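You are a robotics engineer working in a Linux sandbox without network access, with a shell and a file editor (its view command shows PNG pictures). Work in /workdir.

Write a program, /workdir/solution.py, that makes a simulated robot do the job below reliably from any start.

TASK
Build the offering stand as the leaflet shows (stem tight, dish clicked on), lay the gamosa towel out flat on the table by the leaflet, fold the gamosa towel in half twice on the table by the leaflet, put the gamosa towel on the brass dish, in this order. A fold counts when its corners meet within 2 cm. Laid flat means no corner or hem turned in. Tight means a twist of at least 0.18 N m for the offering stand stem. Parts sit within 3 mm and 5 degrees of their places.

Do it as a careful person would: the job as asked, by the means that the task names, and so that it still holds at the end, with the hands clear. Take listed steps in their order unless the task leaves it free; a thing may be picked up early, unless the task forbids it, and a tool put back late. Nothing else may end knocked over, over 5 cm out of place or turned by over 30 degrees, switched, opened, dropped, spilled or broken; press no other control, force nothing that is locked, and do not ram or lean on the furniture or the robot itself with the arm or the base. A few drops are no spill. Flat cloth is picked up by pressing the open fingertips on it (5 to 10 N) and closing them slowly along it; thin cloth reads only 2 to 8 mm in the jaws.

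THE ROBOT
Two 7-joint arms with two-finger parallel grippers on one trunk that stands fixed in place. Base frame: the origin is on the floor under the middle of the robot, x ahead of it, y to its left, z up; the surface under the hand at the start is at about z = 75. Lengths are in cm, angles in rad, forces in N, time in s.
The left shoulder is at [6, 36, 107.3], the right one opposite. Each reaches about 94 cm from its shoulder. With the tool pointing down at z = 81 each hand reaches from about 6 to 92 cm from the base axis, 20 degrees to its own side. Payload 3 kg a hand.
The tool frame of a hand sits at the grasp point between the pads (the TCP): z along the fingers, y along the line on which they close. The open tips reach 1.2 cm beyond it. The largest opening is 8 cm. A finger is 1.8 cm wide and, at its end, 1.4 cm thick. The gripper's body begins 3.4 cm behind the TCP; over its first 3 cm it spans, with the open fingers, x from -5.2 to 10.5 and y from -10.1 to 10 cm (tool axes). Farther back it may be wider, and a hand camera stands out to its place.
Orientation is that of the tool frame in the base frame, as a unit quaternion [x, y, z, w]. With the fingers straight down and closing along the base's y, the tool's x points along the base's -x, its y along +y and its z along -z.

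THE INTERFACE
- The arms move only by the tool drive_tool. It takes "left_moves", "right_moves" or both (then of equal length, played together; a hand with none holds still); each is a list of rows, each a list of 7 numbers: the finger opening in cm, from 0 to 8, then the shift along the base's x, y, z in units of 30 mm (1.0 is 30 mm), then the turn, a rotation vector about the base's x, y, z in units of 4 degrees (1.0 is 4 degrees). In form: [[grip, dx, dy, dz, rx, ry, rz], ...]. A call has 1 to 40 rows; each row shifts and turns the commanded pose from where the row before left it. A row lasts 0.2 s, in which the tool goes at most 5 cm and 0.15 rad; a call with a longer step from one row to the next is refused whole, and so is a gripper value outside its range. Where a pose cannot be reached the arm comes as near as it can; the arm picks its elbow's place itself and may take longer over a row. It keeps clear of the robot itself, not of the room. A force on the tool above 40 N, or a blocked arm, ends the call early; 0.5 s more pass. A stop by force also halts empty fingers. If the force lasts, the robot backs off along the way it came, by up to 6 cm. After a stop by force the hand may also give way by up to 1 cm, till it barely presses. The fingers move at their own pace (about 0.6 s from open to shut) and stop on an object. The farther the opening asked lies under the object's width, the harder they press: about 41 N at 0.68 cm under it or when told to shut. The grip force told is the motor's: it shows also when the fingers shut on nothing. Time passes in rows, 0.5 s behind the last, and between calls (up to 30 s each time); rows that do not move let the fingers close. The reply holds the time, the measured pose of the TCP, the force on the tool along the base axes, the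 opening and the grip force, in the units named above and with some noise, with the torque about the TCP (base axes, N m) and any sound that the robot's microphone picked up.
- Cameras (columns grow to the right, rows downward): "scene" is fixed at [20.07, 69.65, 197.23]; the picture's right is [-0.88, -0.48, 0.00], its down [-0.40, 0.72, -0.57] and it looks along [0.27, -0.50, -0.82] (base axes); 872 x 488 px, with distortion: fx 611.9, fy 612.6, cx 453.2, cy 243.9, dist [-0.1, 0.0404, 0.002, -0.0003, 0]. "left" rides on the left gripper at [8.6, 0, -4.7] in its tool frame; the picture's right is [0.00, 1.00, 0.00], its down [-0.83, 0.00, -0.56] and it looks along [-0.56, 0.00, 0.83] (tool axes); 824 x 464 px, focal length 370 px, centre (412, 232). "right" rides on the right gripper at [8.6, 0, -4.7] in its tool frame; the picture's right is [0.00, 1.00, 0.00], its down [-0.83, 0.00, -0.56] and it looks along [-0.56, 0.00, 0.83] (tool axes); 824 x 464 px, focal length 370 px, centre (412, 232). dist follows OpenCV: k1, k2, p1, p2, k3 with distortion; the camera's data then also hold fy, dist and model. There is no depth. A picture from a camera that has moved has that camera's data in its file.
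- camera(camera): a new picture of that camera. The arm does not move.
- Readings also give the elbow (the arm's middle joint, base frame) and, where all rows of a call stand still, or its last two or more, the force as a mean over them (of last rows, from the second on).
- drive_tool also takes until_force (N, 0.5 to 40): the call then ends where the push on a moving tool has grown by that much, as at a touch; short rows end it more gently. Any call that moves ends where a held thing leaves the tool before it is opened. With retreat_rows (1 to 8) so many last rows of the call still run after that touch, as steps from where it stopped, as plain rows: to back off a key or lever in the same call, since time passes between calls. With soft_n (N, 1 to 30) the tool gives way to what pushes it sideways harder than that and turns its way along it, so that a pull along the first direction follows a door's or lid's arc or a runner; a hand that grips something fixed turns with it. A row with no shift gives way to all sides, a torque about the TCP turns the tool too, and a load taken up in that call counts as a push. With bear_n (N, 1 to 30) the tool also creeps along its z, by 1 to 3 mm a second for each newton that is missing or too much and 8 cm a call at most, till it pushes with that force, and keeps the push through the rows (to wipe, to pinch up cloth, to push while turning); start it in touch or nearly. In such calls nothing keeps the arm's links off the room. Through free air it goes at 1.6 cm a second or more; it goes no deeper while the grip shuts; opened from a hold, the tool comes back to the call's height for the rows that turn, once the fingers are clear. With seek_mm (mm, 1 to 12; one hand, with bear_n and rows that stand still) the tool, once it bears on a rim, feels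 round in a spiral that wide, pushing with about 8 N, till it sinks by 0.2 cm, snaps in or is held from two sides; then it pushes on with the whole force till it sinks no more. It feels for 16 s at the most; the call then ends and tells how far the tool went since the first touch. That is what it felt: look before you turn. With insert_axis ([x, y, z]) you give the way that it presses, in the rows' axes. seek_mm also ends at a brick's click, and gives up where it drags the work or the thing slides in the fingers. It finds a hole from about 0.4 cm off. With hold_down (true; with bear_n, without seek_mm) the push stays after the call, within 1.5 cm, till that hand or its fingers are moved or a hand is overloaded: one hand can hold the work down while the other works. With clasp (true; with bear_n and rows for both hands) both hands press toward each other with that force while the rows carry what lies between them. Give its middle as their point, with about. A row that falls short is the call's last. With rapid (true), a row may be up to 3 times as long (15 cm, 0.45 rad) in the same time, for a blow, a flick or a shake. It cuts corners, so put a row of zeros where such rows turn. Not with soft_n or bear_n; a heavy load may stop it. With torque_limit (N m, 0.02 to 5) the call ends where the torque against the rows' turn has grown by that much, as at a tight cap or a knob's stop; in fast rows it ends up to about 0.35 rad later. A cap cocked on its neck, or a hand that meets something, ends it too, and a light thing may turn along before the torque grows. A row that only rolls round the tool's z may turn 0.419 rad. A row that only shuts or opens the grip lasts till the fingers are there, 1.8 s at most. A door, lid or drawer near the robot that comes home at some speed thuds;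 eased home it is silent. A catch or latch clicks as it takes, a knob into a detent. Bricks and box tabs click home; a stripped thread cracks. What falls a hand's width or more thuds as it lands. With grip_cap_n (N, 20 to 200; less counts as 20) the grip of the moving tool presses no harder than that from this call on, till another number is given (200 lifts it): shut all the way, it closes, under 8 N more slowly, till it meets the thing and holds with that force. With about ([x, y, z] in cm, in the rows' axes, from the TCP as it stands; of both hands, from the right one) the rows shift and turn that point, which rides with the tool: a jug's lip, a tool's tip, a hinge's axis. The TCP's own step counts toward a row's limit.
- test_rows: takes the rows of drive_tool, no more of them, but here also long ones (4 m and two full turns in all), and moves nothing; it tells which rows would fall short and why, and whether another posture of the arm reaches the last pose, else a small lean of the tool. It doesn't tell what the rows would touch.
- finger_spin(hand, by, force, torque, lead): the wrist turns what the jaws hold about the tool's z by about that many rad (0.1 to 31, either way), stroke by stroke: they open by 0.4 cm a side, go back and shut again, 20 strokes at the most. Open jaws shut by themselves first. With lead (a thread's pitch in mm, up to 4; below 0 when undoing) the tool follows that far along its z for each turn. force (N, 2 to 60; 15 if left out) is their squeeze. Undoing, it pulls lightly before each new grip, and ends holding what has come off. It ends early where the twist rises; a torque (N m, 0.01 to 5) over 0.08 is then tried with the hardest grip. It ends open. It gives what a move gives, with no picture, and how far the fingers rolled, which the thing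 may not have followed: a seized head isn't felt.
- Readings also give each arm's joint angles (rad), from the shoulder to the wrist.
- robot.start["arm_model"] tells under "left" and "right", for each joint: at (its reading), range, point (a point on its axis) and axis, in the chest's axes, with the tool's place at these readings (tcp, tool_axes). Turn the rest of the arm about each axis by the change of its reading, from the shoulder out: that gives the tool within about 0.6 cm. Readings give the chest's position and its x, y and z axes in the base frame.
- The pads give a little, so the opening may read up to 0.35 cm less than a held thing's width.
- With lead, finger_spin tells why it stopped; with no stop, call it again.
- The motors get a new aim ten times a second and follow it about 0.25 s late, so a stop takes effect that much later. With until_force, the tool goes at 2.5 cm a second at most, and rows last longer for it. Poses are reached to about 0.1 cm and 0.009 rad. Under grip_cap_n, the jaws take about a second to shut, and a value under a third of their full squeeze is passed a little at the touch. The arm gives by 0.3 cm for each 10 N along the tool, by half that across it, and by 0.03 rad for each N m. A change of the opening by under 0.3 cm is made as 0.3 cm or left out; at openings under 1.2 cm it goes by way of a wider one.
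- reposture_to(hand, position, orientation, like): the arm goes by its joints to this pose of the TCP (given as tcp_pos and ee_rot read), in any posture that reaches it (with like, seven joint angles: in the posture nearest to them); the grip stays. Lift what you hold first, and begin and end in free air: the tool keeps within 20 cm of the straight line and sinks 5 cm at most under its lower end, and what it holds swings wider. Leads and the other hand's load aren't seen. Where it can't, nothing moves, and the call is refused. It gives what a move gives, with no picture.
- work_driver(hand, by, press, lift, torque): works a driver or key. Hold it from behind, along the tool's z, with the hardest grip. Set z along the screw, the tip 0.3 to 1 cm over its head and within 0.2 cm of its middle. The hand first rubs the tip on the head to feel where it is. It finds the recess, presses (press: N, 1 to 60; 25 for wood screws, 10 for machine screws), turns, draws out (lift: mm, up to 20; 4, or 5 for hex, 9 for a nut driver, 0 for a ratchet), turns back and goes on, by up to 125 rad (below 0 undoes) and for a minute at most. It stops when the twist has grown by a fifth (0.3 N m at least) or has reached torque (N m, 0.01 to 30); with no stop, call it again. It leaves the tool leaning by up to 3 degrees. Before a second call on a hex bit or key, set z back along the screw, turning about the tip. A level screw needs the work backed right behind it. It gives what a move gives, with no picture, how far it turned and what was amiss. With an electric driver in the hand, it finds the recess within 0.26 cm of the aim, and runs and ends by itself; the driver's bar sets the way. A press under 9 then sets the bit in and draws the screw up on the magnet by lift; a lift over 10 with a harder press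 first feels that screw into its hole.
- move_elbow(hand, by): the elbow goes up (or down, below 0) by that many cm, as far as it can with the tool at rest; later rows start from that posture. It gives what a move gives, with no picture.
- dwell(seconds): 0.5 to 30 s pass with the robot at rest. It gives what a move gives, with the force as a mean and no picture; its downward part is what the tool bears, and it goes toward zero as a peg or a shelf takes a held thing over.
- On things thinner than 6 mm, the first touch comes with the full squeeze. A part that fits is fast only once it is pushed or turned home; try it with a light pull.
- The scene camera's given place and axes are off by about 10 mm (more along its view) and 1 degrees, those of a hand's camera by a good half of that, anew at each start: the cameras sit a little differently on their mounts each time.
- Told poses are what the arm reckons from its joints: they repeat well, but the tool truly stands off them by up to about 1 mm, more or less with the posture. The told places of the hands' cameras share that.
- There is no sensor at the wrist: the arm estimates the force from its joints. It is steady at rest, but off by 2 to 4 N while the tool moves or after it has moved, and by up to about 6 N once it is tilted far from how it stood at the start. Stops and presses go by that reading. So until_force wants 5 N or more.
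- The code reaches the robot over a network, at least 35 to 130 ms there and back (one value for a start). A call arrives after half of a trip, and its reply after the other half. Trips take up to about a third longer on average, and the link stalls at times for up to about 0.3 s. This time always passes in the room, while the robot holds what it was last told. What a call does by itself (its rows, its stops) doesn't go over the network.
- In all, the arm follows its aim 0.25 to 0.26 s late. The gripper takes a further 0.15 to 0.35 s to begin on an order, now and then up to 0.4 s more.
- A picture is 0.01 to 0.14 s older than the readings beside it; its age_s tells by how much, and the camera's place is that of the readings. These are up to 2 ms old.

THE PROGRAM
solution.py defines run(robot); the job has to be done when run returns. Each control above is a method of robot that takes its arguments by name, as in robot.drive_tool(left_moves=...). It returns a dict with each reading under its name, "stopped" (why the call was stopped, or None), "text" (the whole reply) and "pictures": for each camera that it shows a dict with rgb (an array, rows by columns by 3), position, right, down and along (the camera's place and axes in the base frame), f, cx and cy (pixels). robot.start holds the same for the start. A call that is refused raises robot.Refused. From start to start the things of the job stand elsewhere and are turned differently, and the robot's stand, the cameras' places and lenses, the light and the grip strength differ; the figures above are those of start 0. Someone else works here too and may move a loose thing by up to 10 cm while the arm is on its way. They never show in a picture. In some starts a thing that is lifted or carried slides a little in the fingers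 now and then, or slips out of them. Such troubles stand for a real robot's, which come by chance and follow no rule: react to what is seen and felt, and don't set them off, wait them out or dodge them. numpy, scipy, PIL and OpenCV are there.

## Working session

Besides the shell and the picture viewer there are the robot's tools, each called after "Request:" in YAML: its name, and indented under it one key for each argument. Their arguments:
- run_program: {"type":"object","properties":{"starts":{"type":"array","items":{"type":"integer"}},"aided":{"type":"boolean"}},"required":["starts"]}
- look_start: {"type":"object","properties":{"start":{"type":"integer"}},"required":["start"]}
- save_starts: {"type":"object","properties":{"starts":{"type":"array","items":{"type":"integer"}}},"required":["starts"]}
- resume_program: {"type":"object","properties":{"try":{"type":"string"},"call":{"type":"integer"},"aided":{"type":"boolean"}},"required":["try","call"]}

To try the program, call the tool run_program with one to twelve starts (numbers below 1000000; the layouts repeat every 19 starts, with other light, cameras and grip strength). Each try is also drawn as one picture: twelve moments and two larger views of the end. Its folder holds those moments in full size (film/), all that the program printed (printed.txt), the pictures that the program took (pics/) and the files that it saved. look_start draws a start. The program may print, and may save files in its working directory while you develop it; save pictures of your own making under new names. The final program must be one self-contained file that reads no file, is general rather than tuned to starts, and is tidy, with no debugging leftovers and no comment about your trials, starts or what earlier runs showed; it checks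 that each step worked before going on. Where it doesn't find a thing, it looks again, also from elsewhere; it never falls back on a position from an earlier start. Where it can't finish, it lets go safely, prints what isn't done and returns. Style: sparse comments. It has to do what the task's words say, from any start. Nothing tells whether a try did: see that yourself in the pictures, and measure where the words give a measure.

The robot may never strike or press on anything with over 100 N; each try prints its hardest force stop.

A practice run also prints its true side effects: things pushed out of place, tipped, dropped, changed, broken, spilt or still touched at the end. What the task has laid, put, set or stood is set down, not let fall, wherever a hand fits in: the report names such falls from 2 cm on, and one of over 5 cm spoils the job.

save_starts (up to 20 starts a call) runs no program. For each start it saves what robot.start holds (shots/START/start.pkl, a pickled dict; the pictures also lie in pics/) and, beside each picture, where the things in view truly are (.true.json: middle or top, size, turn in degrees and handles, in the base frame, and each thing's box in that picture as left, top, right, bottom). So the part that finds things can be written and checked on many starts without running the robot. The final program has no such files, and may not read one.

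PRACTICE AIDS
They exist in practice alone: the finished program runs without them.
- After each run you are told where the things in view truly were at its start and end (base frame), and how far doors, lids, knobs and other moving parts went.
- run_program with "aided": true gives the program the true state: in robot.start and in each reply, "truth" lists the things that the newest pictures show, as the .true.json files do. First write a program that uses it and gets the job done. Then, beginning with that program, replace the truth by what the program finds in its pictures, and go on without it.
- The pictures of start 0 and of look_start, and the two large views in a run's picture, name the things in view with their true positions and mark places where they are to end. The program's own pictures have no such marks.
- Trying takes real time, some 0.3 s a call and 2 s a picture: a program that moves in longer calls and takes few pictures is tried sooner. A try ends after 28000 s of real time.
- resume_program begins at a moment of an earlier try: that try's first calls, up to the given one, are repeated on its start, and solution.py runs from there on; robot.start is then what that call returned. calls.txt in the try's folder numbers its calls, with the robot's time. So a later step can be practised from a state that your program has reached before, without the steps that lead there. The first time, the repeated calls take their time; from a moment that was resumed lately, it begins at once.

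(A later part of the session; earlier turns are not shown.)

```bash
cd /workdir/dev; cat src/a_motion.py src/h_run.py
```

```text
"""Builds the offering stand, lays the gamosa flat, folds it twice and puts it on the dish.

After a first survey everything is reckoned in the table's frame: the origin lies under the middle
of its near edge, x points to the leaflet, y to the left. Lengths are in cm.
"""
import itertools
import math
from contextlib import suppress
from math import radians as rad

import cv2
import numpy as np
from scipy.optimize import least_squares, minimize
from scipy.spatial.transform import Rotation

TABLE = 75.0
HALF_WIDTH = 42.0
LEAFLET = 37.8
TIP = 1.23
CAMERA_AT = np.array([8.6, 0.0, -4.7])
CAMERA_LEAN = rad(34.2)
PAD_CORNER = np.array([0.9, 4.92, 0.92])
FINGER_ROW = 320
UP = np.array([0.0, 0.0, 1.0])
DOWN = np.diag([-1.0, 1.0, -1.0])


class Trouble(Exception):
    """A step did not work out and may be tried again."""


class Slip(Trouble):
    """Something left the fingers."""


class Stuck(Exception):
    """The job cannot go on."""


def norm(v):
    return float(np.linalg.norm(v))


def unit(v):
    return np.asarray(v, float) / max(norm(v), 1e-9)


def at(xy, z):
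    xy = np.asarray(xy, float)[..., :2]
    return np.concatenate([xy, np.full_like(xy[..., :1], z)], -1)


def heading(angle):
    return np.stack([np.cos(angle), np.sin(angle)], -1)


def around(count):
    return heading(np.arange(count) * math.tau / count)


def angle_of(v):
    return math.atan2(v[1], v[0])


def left_of(v):
    return np.array([-v[1], v[0]])


def wrap(angle, near=0.0):
    return near + (angle - near + math.pi) % math.tau - math.pi


def turned(vector):
    return Rotation.from_rotvec(vector).as_matrix()


def grid(low, high, step):
    return np.stack(np.meshgrid(*(np.arange(a, b + step / 2, step) for a, b in zip(low, high)), indexing='ij'), -1)


def ramp(value, low, high):
    return np.clip((value - low) / (high - low), 0, 1)


class Pose:
    """A TCP place, a yaw (from the camera toward the fingers) and a lean (the level vector, in rad, that the fingers point to)."""

    def __init__(self, pos, yaw, lean=(0.0, 0.0)):
        self.pos, self.yaw, self.lean = np.array(pos, float), float(yaw), np.array(lean, float)

    @classmethod
    def of(cls, pos, rot, near):
        lean = unit(rot[:2, 2]) * math.acos(np.clip(-rot[2, 2], -1, 1))
        rest = cls(pos, 0, lean).rot.T @ rot
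        return cls(pos, wrap(-math.atan2(rest[1, 0], rest[0, 0]), near), lean)

    @property
    def rot(self):
        return turned([self.lean[1], -self.lean[0], 0]) @ turned(UP * self.yaw) @ DOWN

    def to(self, pos):
        return Pose(pos, self.yaw, self.lean)

    def moved(self, shift):
        return self.to(self.pos + shift)

    def level(self, z):
        return self.to(at(self.pos, z))

    def toward(self, other, part):
        return Pose(*(a + (b - a) * part for a, b in
                      ((self.pos, other.pos), (self.yaw, other.yaw), (self.lean, other.lean))))


def viewpoint(eye, yaw, tilt):
    """The pose that puts the hand camera at eye, looking tilt away from straight down toward yaw."""
    pose = Pose(eye, yaw, heading(yaw) * (tilt - CAMERA_LEAN))
    return pose.moved(-pose.rot @ CAMERA_AT)


class Hand:
    def __init__(self, rig, name):
        self.rig, self.name = rig, name
        self.side = 1 if name == 'left' else -1
        self.grip, self.yaw = 8.0, 0.0
        self.mount, self.balance, self.bias = np.zeros(6), np.ones(3), np.zeros(3)

    def reading(self, key):
        return self.rig.state[f'{self.name}_{key}']

    @property
    def pos(self):
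        return self.rig.local(self.reading('tcp_pos')) + self.bias

    @property
    def rot(self):
        return self.rig.axes.T @ Rotation.from_quat(self.reading('ee_rot')).as_matrix()

    @property
    def pose(self):
        return Pose.of(self.pos, self.rot, self.yaw)

    @property
    def gap(self):
        return self.reading('finger_gap')

    @property
    def force(self):
        return self.rig.axes.T @ self.rig.state.get(f'{self.name}_mean force', self.reading('force'))

    @property
    def shoulder(self):
        return self.rig.local([6.0, 36.0 * self.side, 107.3])

    def bearing(self, pos):
        return angle_of(pos[:2] - self.shoulder[:2])

    def easy_yaw(self, pos):
        """The yaw at which the wrist is in the middle of its range."""
        return self.bearing(pos) - self.side * rad(45)

    def stretch(self, pose):
        """How far the wrist is from the shoulder; the arm spans about 72."""
        axis = pose.rot[:, 2]
        offset = pose.pos - 20.7 * axis - self.shoulder
        return math.hypot(offset @ axis, norm(np.cross(offset, axis)) - 8.8)

    def reaching(self, pose, limit=68.0, out=None):
        """The pose, leant away from the shoulder or in a given direction as far as the reach needs."""
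        out = heading(self.bearing(pose.pos)) if out is None else out
        for extra in np.radians(np.arange(0, 70, 2)):
            leant = Pose(pose.pos, pose.yaw, pose.lean + out * extra)
            if self.stretch(leant) < limit:
                break
        return leant

    def move(self, *way, **options):
        return self.rig.move({self: way}, **options)

    def can(self, *way):
        return self.rig.can({self: way})

    def way_to(self, pose, height):
        now = self.pose
        return now.level(max(now.pos[2], height)), pose.level(max(pose.pos[2], height)), pose

    def rise(self, z):
        """Goes up to z, giving up some of its lean and yaw where the arm needs that."""
        now = self.pose
        if now.pos[2] > z - 0.5:
            return
        for ease, shift in itertools.product((0, 0.25, 0.6, 1), (0, 6, -6)):
            goal = now.toward(Pose(now.pos, self.easy_yaw(now.pos)), ease).to(at(now.pos[:2] + shift * heading(self.bearing(now.pos)), z))
            if self.can(goal):
                return self.move(goal, step=3)
        self.rig.call('move_elbow', hand=self.name, by=10)
        self.move(now.level(z))

    def straighten(self, place, z=104):
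        """Lifts the hand and brings the arm to its usual posture over a place."""
        self.rise(z - 2)
        pose = Pose(at(place, z), self.easy_yaw(place))
        pose = self.reaching(pose.moved(at(heading(self.bearing(place)), 0) * max(40 - self.stretch(pose), 0)))
        self.rig.call('reposture_to', hand=self.name, position=(self.rig.origin + self.rig.axes @ pose.pos).tolist(),
                      orientation=Rotation.from_matrix(self.rig.axes @ pose.rot).as_quat().tolist(),
                      like=[0.1, 0.0, 0.1, 2.0, 0.0, 1.1, -0.8])
        self.yaw = pose.yaw

    def park(self):
        self.straighten(self.rig.local([42, 42 * self.side, 0]), 114)

    def settle(self, pose):
        for _ in range(3):
            self.move(pose, step=2)
            if norm(self.pos - pose.pos) < 0.06:
                break

    def touch(self, shift, force=5, step=0.4):
        """Moves until something is felt; tells whether it was."""
        return bool(self.move(self.pose.moved(shift), step=step, until_force=force)['stopped'])

    def stay(self, rows=1, **options):
        return self.rig.drive({self: [[self.grip] + [0.0] * 6] * rows}, **options)

    def open(self, grip):
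        self.grip = grip
        return self.stay()

    def look(self):
        picture = self.rig.call('camera', camera=self.name)['pictures'][self.name]
        return View(picture, self)


class Rig:
    def __init__(self, robot):
        self.robot, self.state = robot, robot.start
        self.origin, self.axes = np.zeros(3), np.eye(3)
        self.left, self.right = self.hands = Hand(self, 'left'), Hand(self, 'right')

    def local(self, point):
        return (np.asarray(point, float) - self.origin) @ self.axes

    def adopt_frame(self, origin, yaw):
        self.origin, self.axes = at(origin, 0), turned(UP * yaw)
        for hand in self.hands:
            hand.yaw -= yaw

    def call(self, control, **arguments):
        try:
            reply = getattr(self.robot, control)(**arguments)
        except self.robot.Refused as refusal:
            raise Trouble(f'{control} was refused: {refusal}')
        if 'left_tcp_pos' in reply:
            self.state = reply
        return reply

    def row(self, grip, a, b):
        spin = Rotation.from_matrix(b.rot @ a.rot.T).as_rotvec(degrees=True)
        return [float(v) for v in (grip, *self.axes @ (b.pos - a.pos) / 3, *self.axes @ spin / 4)]

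    def paths(self, ways, step, turn):
        paths = {hand: [hand.pose] for hand in ways}
        for goals in zip(*ways.values()):
            legs = [(path, path[-1], goal) for path, goal in zip(paths.values(), goals)]
            count = max(math.ceil(max(norm(b.pos - a.pos) / step, (abs(b.yaw - a.yaw) + norm(b.lean - a.lean)) / turn) - 0.01)
                        for _, a, b in legs)
            for path, a, b in legs:
                path += [a.toward(b, (i + 1) / count) for i in range(count)]
        return {hand: path if len(path) > 1 else path * 2 for hand, path in paths.items()}

    def rows(self, paths):
        return {hand: [self.row(hand.grip, a, b) for a, b in zip(path, path[1:])] for hand, path in paths.items()}

    def can(self, ways):
        rows = self.rows(self.paths(ways, 25, 0.7))
        return 'fall short' not in self.call('test_rows', **{f'{hand.name}_moves': rows[hand] for hand in rows})['text']

    def drive(self, rows, **options):
        reply = self.call('drive_tool', **{f'{hand.name}_moves': rows[hand] for hand in rows}, **options)
        stop = reply['stopped'] or ''
        if 'left the tool' in stop:
            raise Slip('it slipped out of the fingers')
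        if 'passed its limit' in stop or 'blocked' in stop:
            raise Trouble('the arm met something')
        if 'out of reach' in reply['text']:
            raise Trouble('a pose was out of reach')
        return reply

    def move(self, ways, step=4.0, turn=0.14, **options):
        paths = self.paths(ways, step, turn)
        for first in range(0, len(next(iter(paths.values()))) - 1, 40):
            part = {hand: path[first:first + 41] for hand, path in paths.items()}
            for hand, path in part.items():
                hand.yaw = (min(pose.yaw for pose in path) + max(pose.yaw for pose in path)) / 2
            reply = self.drive(self.rows(part), **options)
            if reply['stopped']:
                break
        return reply


def run(robot):
    rig = Rig(robot)
    try:
        views = persist('find the table', lambda: survey(rig), lambda: [hand.park() for hand in rig.hands], 3)
        stand = Stand(rig)
        stand.build(views)
        rig.right.park()
        Towel(rig, stand.dish.place).serve()
    except (Stuck, Trouble) as step:
        print(f'Not done: {step}, and what follows it.')
    for hand in rig.hands:
        with suppress(Trouble):
            hand.open(8)
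            hand.park()
```

```bash
cd /workdir/dev; cat src/b_view.py src/c_survey.py src/f_cloth.py; cat x_tow.py x_hook.py x_full.py x_e1.py x_e2.py
```

```text
class View:
    """A hand camera's picture, with its pose corrected for how the camera sits on its mount."""

    def __init__(self, picture, hand):
        self.raw = np.ascontiguousarray(picture['rgb'], np.uint8)
        self.told_eye = hand.rig.local(picture['position']) + hand.bias
        self.told_axes = hand.rig.axes.T @ np.array([picture[key] for key in ('right', 'down', 'along')], float).T
        self.focal, self.centre = picture['f'], np.array([picture['cx'], picture['cy']]) - 0.5
        self.remount(hand.mount)
        self.rebalance(hand.balance)

    def remount(self, mount):
        self.eye = self.told_eye + self.told_axes @ mount[:3]
        self.axes = self.told_axes @ turned(mount[3:])

    def rebalance(self, balance):
        self.rgb = cv2.GaussianBlur(np.minimum(self.raw * balance, 255).astype(np.float32), (0, 0), 0.6)

    def pixels(self, points):
        local = (np.asarray(points, float) - self.eye) @ self.axes
        return local[..., :2] / np.maximum(local[..., 2:], 1e-3) * self.focal + self.centre

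    def rays(self, pixels):
        flat = (np.asarray(pixels, float) - self.centre) / self.focal
        rays = np.concatenate([flat, np.ones_like(flat[..., :1])], -1) @ self.axes.T
        return rays / np.linalg.norm(rays, axis=-1, keepdims=True)

    def clear(self, pixels, floor=FINGER_ROW):
        """Whether pixels lie in the picture and above the band that the fingers travel in."""
        u, v = pixels[..., 0], pixels[..., 1]
        height, width = self.raw.shape[:2]
        return (u > 2) & (u < width - 3) & (v > 2) & (v < min(floor, height - 3))

    def colours(self, pixels):
        pixels = pixels.astype(np.float32)
        colours = cv2.remap(self.rgb, pixels.reshape(len(pixels), -1, 2), None, cv2.INTER_LINEAR, borderMode=cv2.BORDER_REPLICATE)
        return colours.reshape(pixels.shape[:-1] + (3,))

    def sample(self, points, floor=FINGER_ROW):
        pixels = self.pixels(points)
        return self.colours(pixels), self.clear(pixels, floor)


def steepest_rise(profile):
    rise = np.maximum(np.diff(profile), 0)
    first = max(rise.argmax() - 2, 0)
    weights = rise[first:first + 5] + 1e-6
    return first + 0.5 + weights @ np.arange(len(weights)) / weights.sum()


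def find_pads(views):
    """The outer tip corners of the two open pads in the picture, and the colour of the grey fingers beside them."""
    stack = np.array([view.raw for view in views])
    colour, brightest = stack.mean(0), cv2.GaussianBlur(stack.max((0, 3)).astype(np.float32), (0, 0), 0.8)
    grey = colour.max(2)
    dark = (brightest < 1.5 * np.percentile(brightest[340:], 6) + 12).astype(np.uint8)
    dark[:280] = 0
    count, labels, stats, middles = cv2.connectedComponentsWithStats(cv2.morphologyEx(dark, cv2.MORPH_OPEN, np.ones((9, 9))))
    corners, greys = [], []
    for side in (-1, 1):
        pad = max(range(1, count), key=lambda i: stats[i, 4] * ((middles[i, 0] - views[0].centre[0]) * side > 0))
        rows, columns = np.nonzero(labels == pad)
        top = int(np.percentile(rows, 2))
        lines = np.arange(top + 8, min(top + 38, rows.max()))
        rough = [side * (side * columns[rows == v]).max() for v in lines]
        edge = np.polyfit(lines, [u + side * (steepest_rise(grey[v, u + side * np.arange(-5, 7)]) - 5)
                                  for u, v in zip(rough, lines)], 1)
        tip = np.median([top + 4 - steepest_rise(grey[top + 4 - np.arange(14), int(np.polyval(edge, top)) - side * i])
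                         for i in range(10, 28)])
        corners.append([np.polyval(edge, tip), tip])
        greys += [colour[v, u + side * 9] for u, v in zip(rough, lines)]
    return np.array(corners), np.median(greys, 0)


def match_features(views):
    sift = cv2.SIFT_create(2500, contrastThreshold=0.02)
    features, pairs = [], []
    for view in views:
        points, looks = sift.detectAndCompute(cv2.cvtColor(view.raw[:FINGER_ROW], cv2.COLOR_RGB2GRAY), None)
        features.append((view, np.array([point.pt for point in points]) - 0.25, looks))
    for (a, pixels_a, looks_a), (b, pixels_b, looks_b) in itertools.combinations(features, 2):
        good = [(best.queryIdx, best.trainIdx) for best, second in cv2.BFMatcher().knnMatch(looks_a, looks_b, k=2)
                if best.distance < 0.8 * second.distance]
        if good and norm(a.told_eye - b.told_eye) > 2:
            first, second = np.array(good).T
            pairs.append((a, b, pixels_a[first], pixels_b[second]))
    return pairs


def calibrate(hand, views):
    """Finds the camera's white balance and its offset on its mount, with the hand still at the last view.

    The offset puts the pads where they are seen and makes the sight lines of matching features meet.
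    """
    corners, grey = find_pads(views)
    pads = hand.pos + (PAD_CORNER * [[1, -1, 1], [1, 1, 1]]) @ hand.rot.T
    pairs = match_features(views)

    def misses(mount):
        for view in views:
            view.remount(mount)
        out = []
        for a, b, pixels_a, pixels_b in pairs:
            base, ray_a, ray_b = unit(b.eye - a.eye), a.rays(pixels_a), b.rays(pixels_b)
            plane_a, plane_b = np.cross(base, ray_a), np.cross(base, ray_b)
            out.append((plane_a * ray_b).sum(1) * a.focal / np.sqrt((plane_a ** 2 + plane_b ** 2).sum(1)))
        return np.concatenate(out)

    def costs(mount):
        seen = misses(mount)[keep] / noise
        return np.concatenate([np.arcsinh(seen) * math.sqrt(60 / max(len(seen), 60)),
                               (views[-1].pixels(pads) - corners).ravel() / 0.7, mount / usual])

    mount, usual = np.zeros(6), np.array([0.5, 0.5, 1.0, 0.01, 0.01, 0.01])
    for gate, noise in ((0, 1.0), (12, 2.0), (4, 0.8), (1.5, 0.4)):
        keep = abs(misses(mount)) < gate
        mount = least_squares(costs, mount, x_scale=usual).x
    hand.mount, hand.balance = mount, grey.max() / grey
    for view in views:
        view.remount(hand.mount)
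        view.rebalance(hand.balance)


def chroma(colours):
    """Log ratios of green to red and of blue to green, and the log brightness."""
    logs = np.log(colours + 6)
    return logs[..., 1] - logs[..., 0], logs[..., 2] - logs[..., 1], logs[..., 0]


def find_table(views):
    """The middle of the table's near edge and the table's yaw, from where its wood ends in all views."""
    step = 0.5
    points = grid((-20, -100), (140, 100), step)
    slopes, counts = np.zeros(points.shape, np.float32), np.full(points.shape[:2], 1.5, np.float32)
    for view in views:
        colours, clear = view.sample(at(points, TABLE))
        green, _, light = chroma(colours)
        wood = cv2.GaussianBlur(0.7 * light - 4 * green, (0, 0), 1)
        clear = cv2.erode(clear.astype(np.uint8), np.ones((5, 5)))
        slopes += np.tanh(np.stack(np.gradient(wood), -1) / 0.1) * clear[..., None]
        counts += clear
    slopes /= counts[..., None]

    def best_at(yaw):
        axes = np.array([heading(yaw), left_of(heading(yaw))])
        places = grid((-10, -110), (130, 110), step) @ axes
        index = ((places - points[0, 0]) / step)[..., ::-1].astype(np.float32)
        ahead, aside = np.moveaxis(cv2.remap(slopes, index, None, cv2.INTER_LINEAR) @ axes.T, -1, 0)
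        half, deep = round(HALF_WIDTH / step), round(LEAFLET / step)
        sides = np.roll(cv2.blur(aside, (1, deep)), -deep // 2, 0)
        score = (cv2.blur(ahead, (2 * half, 1)) + 0.5 * (np.roll(sides, half, 1) - np.roll(sides, -half, 1))
                 - 0.3 * np.roll(cv2.blur(ahead, (half, 1)), -deep, 0))
        best = np.unravel_index(score.argmax(), score.shape)
        return float(score[best]), yaw, places[best]

    _, yaw, _ = max(best_at(yaw) for yaw in np.radians(np.arange(-75, 76, 1.5)))
    score, yaw, origin = max(best_at(yaw + extra) for extra in np.radians(np.arange(-1, 1.1, 0.25)))
    return origin, yaw, score


def survey(rig):
    """Looks round with both hands, calibrates their cameras and takes the table's frame."""
    views = {hand: [] for hand in rig.hands}
    for x, y, z, yaw, tilt in ((42, 22, 116, 35, 30), (32, 22, 125, 0, 20), (52, 22, 122, 0, 8),
                               (48, 42, 118, -50, 30), (62, 38, 120, -95, 20)):
        rig.move({hand: [viewpoint(np.array([x, y * hand.side, z]), rad(yaw) * hand.side, rad(tilt))] for hand in rig.hands})
        for hand in rig.hands:
            views[hand].append(hand.look())
    for hand in rig.hands:
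        calibrate(hand, views[hand])
    views = views[rig.left] + views[rig.right]
    origin, yaw, score = find_table(views)
    if score < 0.6:
        raise Trouble('the table was not found')
    rig.adopt_frame(origin, yaw)
    for view in views:
        view.eye, view.axes = rig.local(view.eye), rig.axes.T @ view.axes
    return views


def overhead(hand, place, height, yaw=None, tilt=rad(10)):
    """Brings the camera straight over a place, at a yaw near the given one, and takes a picture."""
    easy = hand.easy_yaw(place)
    wanted = hand.pose.yaw if yaw is None else yaw
    poses = [viewpoint(at(place, TABLE + height), option, tilt) for option in easy + np.radians(np.arange(-135, 136, 15))]
    poses.sort(key=lambda pose: abs(pose.yaw - wanted) + max(hand.stretch(pose) - 66, 34 - hand.stretch(pose), 0))
    for pose in poses[:8]:
        way = hand.way_to(hand.reaching(pose), pose.pos[2])
        if hand.can(*way):
            hand.move(*way)
            return hand.look()
    raise Trouble('no viewpoint is in reach')


def red(colours):
    """How red each place of a map is against the reddest near it; wood, white and glare give none."""
    excess = np.maximum(colours[..., 0] - colours[..., 1] - 2 * np.maximum(colours[..., 1] - colours[..., 2], 0), 0)
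    return ramp(excess / np.maximum(cv2.dilate(excess, disc(1)), 0.3 * colours[..., 0] + 10), 0.25, 0.65)


def white(colours):
    green, blue, _ = chroma(colours)
    return ramp(green, -0.06, -0.02) * ramp(blue, -0.2, -0.12)


def disc(width):
    return cv2.getStructuringElement(cv2.MORPH_ELLIPSE, (2 * round(width / 2 / Sheet.STEP) + 1,) * 2)


class Corner:
    """A corner of the towel: its tip, and the directions of the red long hem and of the white end from there."""
    DIAMOND = np.array([4.3, 4.1])
    PRINT = [(grid(low, high, 0.2).reshape(-1, 2), is_red) for low, high, is_red in (
        ((0.3, 0.3), (1.7, 1.1), True), ((2.0, 0.3), (4.0, 1.1), True), ((1.6, 1.8), (1.6, 3.6), True),
        ((-0.9, 0.2), (-0.3, 1.4), False), ((0.2, -0.9), (3.6, -0.3), False), ((0.3, 1.9), (0.9, 3.5), False),
        ((2.3, 1.9), (3.1, 2.9), False))]

    def __init__(self, tip, hem, end, score):
        self.tip, self.hem, self.end, self.score = tip, hem, end, score
        self.inward = unit(hem + end)
        self.side = 1 if end @ left_of(hem) > 0 else -1


class Sheet:
    """The towel from above: a map of its red print, and the outline of all cloth that hangs together with it."""
    STEP = 0.125

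    def __init__(self, view, low=(-2, -14), high=(LEAFLET - 0.5, HALF_WIDTH + 2), z=TABLE + 0.1):
        self.points = grid(low, high, self.STEP)
        colours, self.seen = view.sample(at(self.points, z))
        self.red = (red(colours) * self.seen).astype(np.float32)
        pale = white(colours) * self.seen
        pale *= (self.points[..., 0] > 0.8) | (colours[..., 1] > 0.8 * np.percentile(colours[..., 1] * pale, 98))
        cloth = (cv2.GaussianBlur(pale.astype(np.float32), (0, 0), 1) > 0.5) | (self.red > 0.5)
        cloth = cv2.morphologyEx(cv2.morphologyEx(cloth.astype(np.uint8), cv2.MORPH_CLOSE, disc(0.8)), cv2.MORPH_OPEN, disc(0.5))
        _, labels = cv2.connectedComponents(cloth)
        amounts = np.bincount(labels.ravel(), (self.red * cloth).ravel()) * self.STEP ** 2
        self.mask = (labels == amounts.argmax()) & (amounts.max() > 2)
        self.cloth = self.points[self.mask]
        dot, gap, frame = (self.filtered([(np.vstack([radius * around(24) for radius in radii]), True)])
                           for radii in ((0.1, 0.25), (0.7,), (1.15, 1.25)))
        self.diamonds = np.minimum(dot, frame) - gap

    def filtered(self, pattern):
        half = round(4.5 / self.STEP)
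        kernel = np.zeros((2 * half + 1,) * 2, np.float32)
        for spots, is_red in pattern:
            np.add.at(kernel, tuple(np.round(spots / self.STEP).astype(int).T + half), (1 if is_red else -1) / len(spots))
        return cv2.filter2D(self.red, -1, kernel, borderType=cv2.BORDER_CONSTANT)

    def amount(self, layer, points):
        index = ((points - self.points[0, 0]) / self.STEP)[..., ::-1].astype(np.float32)
        return cv2.remap(layer.astype(np.float32), index.reshape(-1, index.shape[-2], 2), None, cv2.INTER_LINEAR).reshape(index.shape[:-1])

    def refine_corner(self, tip, angle, turn):
        best = None
        for reach, twist in ((0.3, 8), (0.1, 3)):
            options = grid((-2,) * 4, (2,) * 4, 1).reshape(-1, 4) * [reach / 2, reach / 2, rad(twist) / 2, rad(twist)]
            options += [*tip, angle, angle + turn * math.pi / 2] if best is None else best
            axes = heading(options[:, 2:])
            scores = np.prod([abs(self.amount(self.red, options[:, None, :2] + spots @ axes).mean(1) - (not is_red))
                              for spots, is_red in Corner.PRINT], 0) - 0.1 * abs((axes[:, 0] * axes[:, 1]).sum(1))
            best = options[scores.argmax()]
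        axes = heading(best[2:])
        diamond = self.amount(self.diamonds, best[:2] + grid((3.6, 3.3), (5.2, 5.1), 0.1).reshape(-1, 2) @ axes).max()
        return Corner(best[:2], *axes, float(scores.max() * (0.5 + 0.5 * ramp(diamond, 0.2, 0.5))))

    def corners(self, least=0.6):
        """The corners that the print shows, the clearest first."""
        shapes = list(itertools.product(np.radians(np.arange(0, 360, 10)), (1, -1)))
        scores = np.array([self.filtered([(spots @ [heading(angle), turn * left_of(heading(angle))], is_red) for spots, is_red in Corner.PRINT])
                           for angle, turn in shapes])
        best, which = scores.max(0), scores.argmax(0)
        peaks = np.argwhere((best == cv2.dilate(best, disc(1))) & (best > 1.7) & (cv2.erode(self.seen.astype(np.uint8), disc(3), borderValue=0) > 0))
        found = [self.refine_corner(self.points[i, j], *shapes[which[i, j]]) for i, j in peaks]
        found = sorted((corner for corner in found if corner.score > least), key=lambda corner: -corner.score)
        return [corner for i, corner in enumerate(found) if all(norm(corner.tip - other.tip) > 2 for other in found[:i])]

    def edge(self, point, direction):
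        """Where the cloth ends on the line from a point in a direction."""
        offsets = self.cloth - point
        offsets = offsets[abs(offsets @ left_of(direction)) < 1]
        if not len(offsets):
            raise Trouble('the edge of the towel was not found')
        return point + direction * np.percentile(offsets @ direction, 99.5)

    def hem_middle(self, tips, inward):
        """The middle of a long hem, halfway between the inner red bands."""
        bands = []
        for tip, other in (tips, tips[::-1]):
            line = tip + 2.8 * inward + np.outer(np.arange(5.9, 8.5, 0.05), unit(other - tip))
            weights = self.amount(self.red, line)
            if not 0.12 < weights.mean() < 0.5:
                raise Trouble('a band of the print is not where it should be')
            bands.append(weights @ line / weights.sum())
        return self.edge(np.mean(bands, 0), -inward)

    def tip(self, direction):
        """The outermost point of the cloth in a direction."""
        if not len(self.cloth):
            raise Trouble('the towel was not found')
        return self.cloth[np.argsort(self.cloth @ direction)[-3:]].mean(0)

    def top_corner(self, toward):
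        """The corner of a packet's top layer, told by the two diamonds that run from it roughly toward a direction."""
        marks = cv2.GaussianBlur(self.diamonds, (0, 0), 1)
        peaks = [(marks[i, j], self.points[i, j]) for i, j in np.argwhere((marks == cv2.dilate(marks, disc(3))) & (marks > 0.25))]
        pairs = [(one + other, a, b) for (one, a), (other, b) in itertools.permutations(peaks, 2)
                 if abs(norm(b - a) - 4.55) < 0.6 and (b - a) @ toward > 0]
        if not pairs:
            raise Trouble('the top of the packet does not lie flat')
        score, first, second = max(pairs, key=lambda pair: pair[0])
        end = unit(second - first)
        return Corner(first - Corner.DIAMOND @ [left_of(end), end], left_of(end), end, score)

    def stack(self, hem, end):
        """At a stack of corners: the tip of their common outline, and that of the top layer, told by its first diamond."""
        axes, tip = np.array([hem, end]), self.tip(-hem - end)
        offsets = (self.cloth - tip) @ axes.T
        outer = tip + np.percentile(offsets[(offsets < 2.5).all(1)], 3, axis=0) @ axes
        spots = grid((3, 2.3), (7.5, 6.5), 0.1).reshape(-1, 2)
        marks = self.amount(self.diamonds, outer + spots @ axes)
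        if marks.max() < 0.3:
            raise Trouble('the top corner does not lie flat')
        return outer, outer + np.maximum(spots[marks.argmax()] - Corner.DIAMOND, 0) @ axes
def corners_true(rig):
    return true(rig, 'towel', 'own_corners')
def tw(rig, tag=''):
    rig.call('camera', camera='scene'); t = TRUTH['gamosa towel']; k = corners_true(rig)
    d = np.linalg.norm(k[:, None] - k[None], axis=2); d2 = np.linalg.norm(k[:, None, :2] - k[None, :, :2], axis=2)
    x = ' SPREAD %.1f/%.1f' % (d2.max(), d.max()) if d.max() < 9 else ' PAIRS %.1f %.1f' % tuple(np.sort(d[np.triu_indices(4, 1)])[:2]) if np.sort(d[np.triu_indices(4, 1)])[1] < 5 else ''
    print('\n W%d' % CALLS[0], tag, str(k.round(1).tolist()).replace(', ', ',').replace('],[', ' ').strip('[]'), t['lies_open'], t['top_z'], x, end=' '); return k
watch(Towel, 'tauten', lambda r, t, *a: 'T%.1f f%.1f' % (r, (t.right.force - t.left.force)[1] / 2))
watch(Sheet, 'corners', lambda r, *a: '<' + ' '.join('%.1f,%.1f%s%d:%.2f' % (*c.tip, '?RL'[c.side], math.degrees(angle_of(c.inward)), c.score) for c in r) + '>')
watch(Sheet, 'stack', lambda r, *a: 'out%.1f,%.1f top%.1f,%.1f' % (*r[0], *r[1]))
for name in ('trail', 'turn_out', 'lay', 'fold_across', 'offer', 'drop_off'):
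    watch(Towel, name, lambda r, t, *a, name=name: tw(t.rig, name) is None)
watch(Towel, 'pinch', lambda r, t, hs: 'p' + '/'.join('%.2f' % h.gap for h in hs))
watch(Sheet, 'top_corner', lambda r, *a: 'tc%.1f,%.1f@%.0f:%.2f' % (*r.tip, math.degrees(angle_of(r.hem)), r.score))
watch(Towel, 'clamp', lambda r, t, hs, *a: 'c' + '/'.join('%.2f' % h.gap for h in hs))
_chk = Towel.check
def _check(self, tips, what):
    print('chk%.1f' % max(norm(a - b) for a, b in itertools.combinations(tips, 2)), end=' ')
    if 'second' in what: tw(self.rig, 'packet')
    return _chk(self, tips, what)
Towel.check = _check
watch(Sheet, 'hem_middle', lambda r, *a: 'hm%.2f,%.2f' % tuple(r))
import re, pickle as _pk, time as _tm
np.set_printoptions(precision=2, suppress=True, linewidth=200)
LOG = []; TRUTH = {}; _look = Hand.look; _call = Rig.call; CALLS = [0]
def _c(self, control, **kw):
    CALLS[0] += 1
    r = _call(self, control, **kw)
    if r.get('truth'):
        for t in r['truth']:
            if 'centre' in t or t['name'] not in TRUTH: TRUTH[t['name']] = t
    return r
Rig.call = _c
def true(rig, name, key='centre'):
    return rig.local([t for n, t in TRUTH.items() if n.endswith(name)][0][key])
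def _l(self):
    v = _look(self); rig = self.rig
    import inspect
    tr = {n: {k: (rig.local(x) if k in ('centre', 'own_corners') else x) for k, x in t.items()} for n, t in TRUTH.items()}
    LOG.append(dict(call=CALLS[0], hand=self.name, png=cv2.imencode('.png', v.raw)[1], view=v, pos=self.pos, rot=self.rot, grip=self.grip, truth=tr,
                    by=[f.function for f in inspect.stack()[1:4]], frame=(rig.origin, rig.axes)))
    return v
Hand.look = _l
def dump(rig):
    out = []
    for e in LOG:
        v = e['view']; h = getattr(rig, e['hand'])
        out.append(dict(e, view={k: x for k, x in v.__dict__.items() if k not in ('raw', 'rgb')}, balance=h.balance, mount=h.mount))
    _pk.dump(out, open('log.pkl', 'wb'))
VERB = [1]
def watch(owner, name, show):
    f = getattr(owner, name) if not isinstance(owner, dict) else owner[name]
    def g(*a, **k):
        r = f(*a, **k)
        if VERB[0]:
            s = show(r, *a, **k)
            if s: print(s, end=' ')
        return r
    owner.__setitem__(name, g) if isinstance(owner, dict) else setattr(owner, name, g)
_drive = Rig.drive
def _d(self, rows, **o):
    try: return _drive(self, rows, **o)
    except Trouble as t:
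        print('\n  !call', CALLS[0], t, [(h.name[0], h.pos.round(1).tolist(), h.gap) for h in rows], re.findall(r'[^\n]*out of reach[^\n]*', self.state['text'])); raise
Rig.drive = _d
RIG = []
_run = run; _R = Rig.__init__
def _ri(self, robot): _R(self, robot); RIG[:] = [self]
Rig.__init__ = _ri
watch(Stand, 'build', lambda r, s, *a: 'BUILT %d %s' % (CALLS[0], (s.rig.origin[:2].round(2).tolist(), round(angle_of(s.rig.axes[:, 0]), 4), s.dish.place.round(2).tolist())))
def run(robot):
    try: _run(robot)
    finally: dump(RIG[0])
def run(robot):
    rig, dish = restore(robot); t = Towel(rig, dish); t.tolerance = 9
    try:
        m = t.fold_across(*t.spread())
        gaze(t.left, m - [5, 0], 38)
    except Trouble as e: print('TROUBLE', e); tw(rig)
    finally: dump(rig)
def run(robot):
    rig, dish = restore(robot); t = Towel(rig, dish); t.tolerance = 9
    _lg = t.let_go
    def lg(*a): tw(rig, 'over'); print(rig.left.pos, rig.right.pos); rig.right.look(); _lg(*a)
    t.let_go = lg
    try:
        t.fold_along(np.array([t.near + 13, 13]))
    except Trouble as e: print('TROUBLE', e); tw(rig)
    finally: dump(rig)
```

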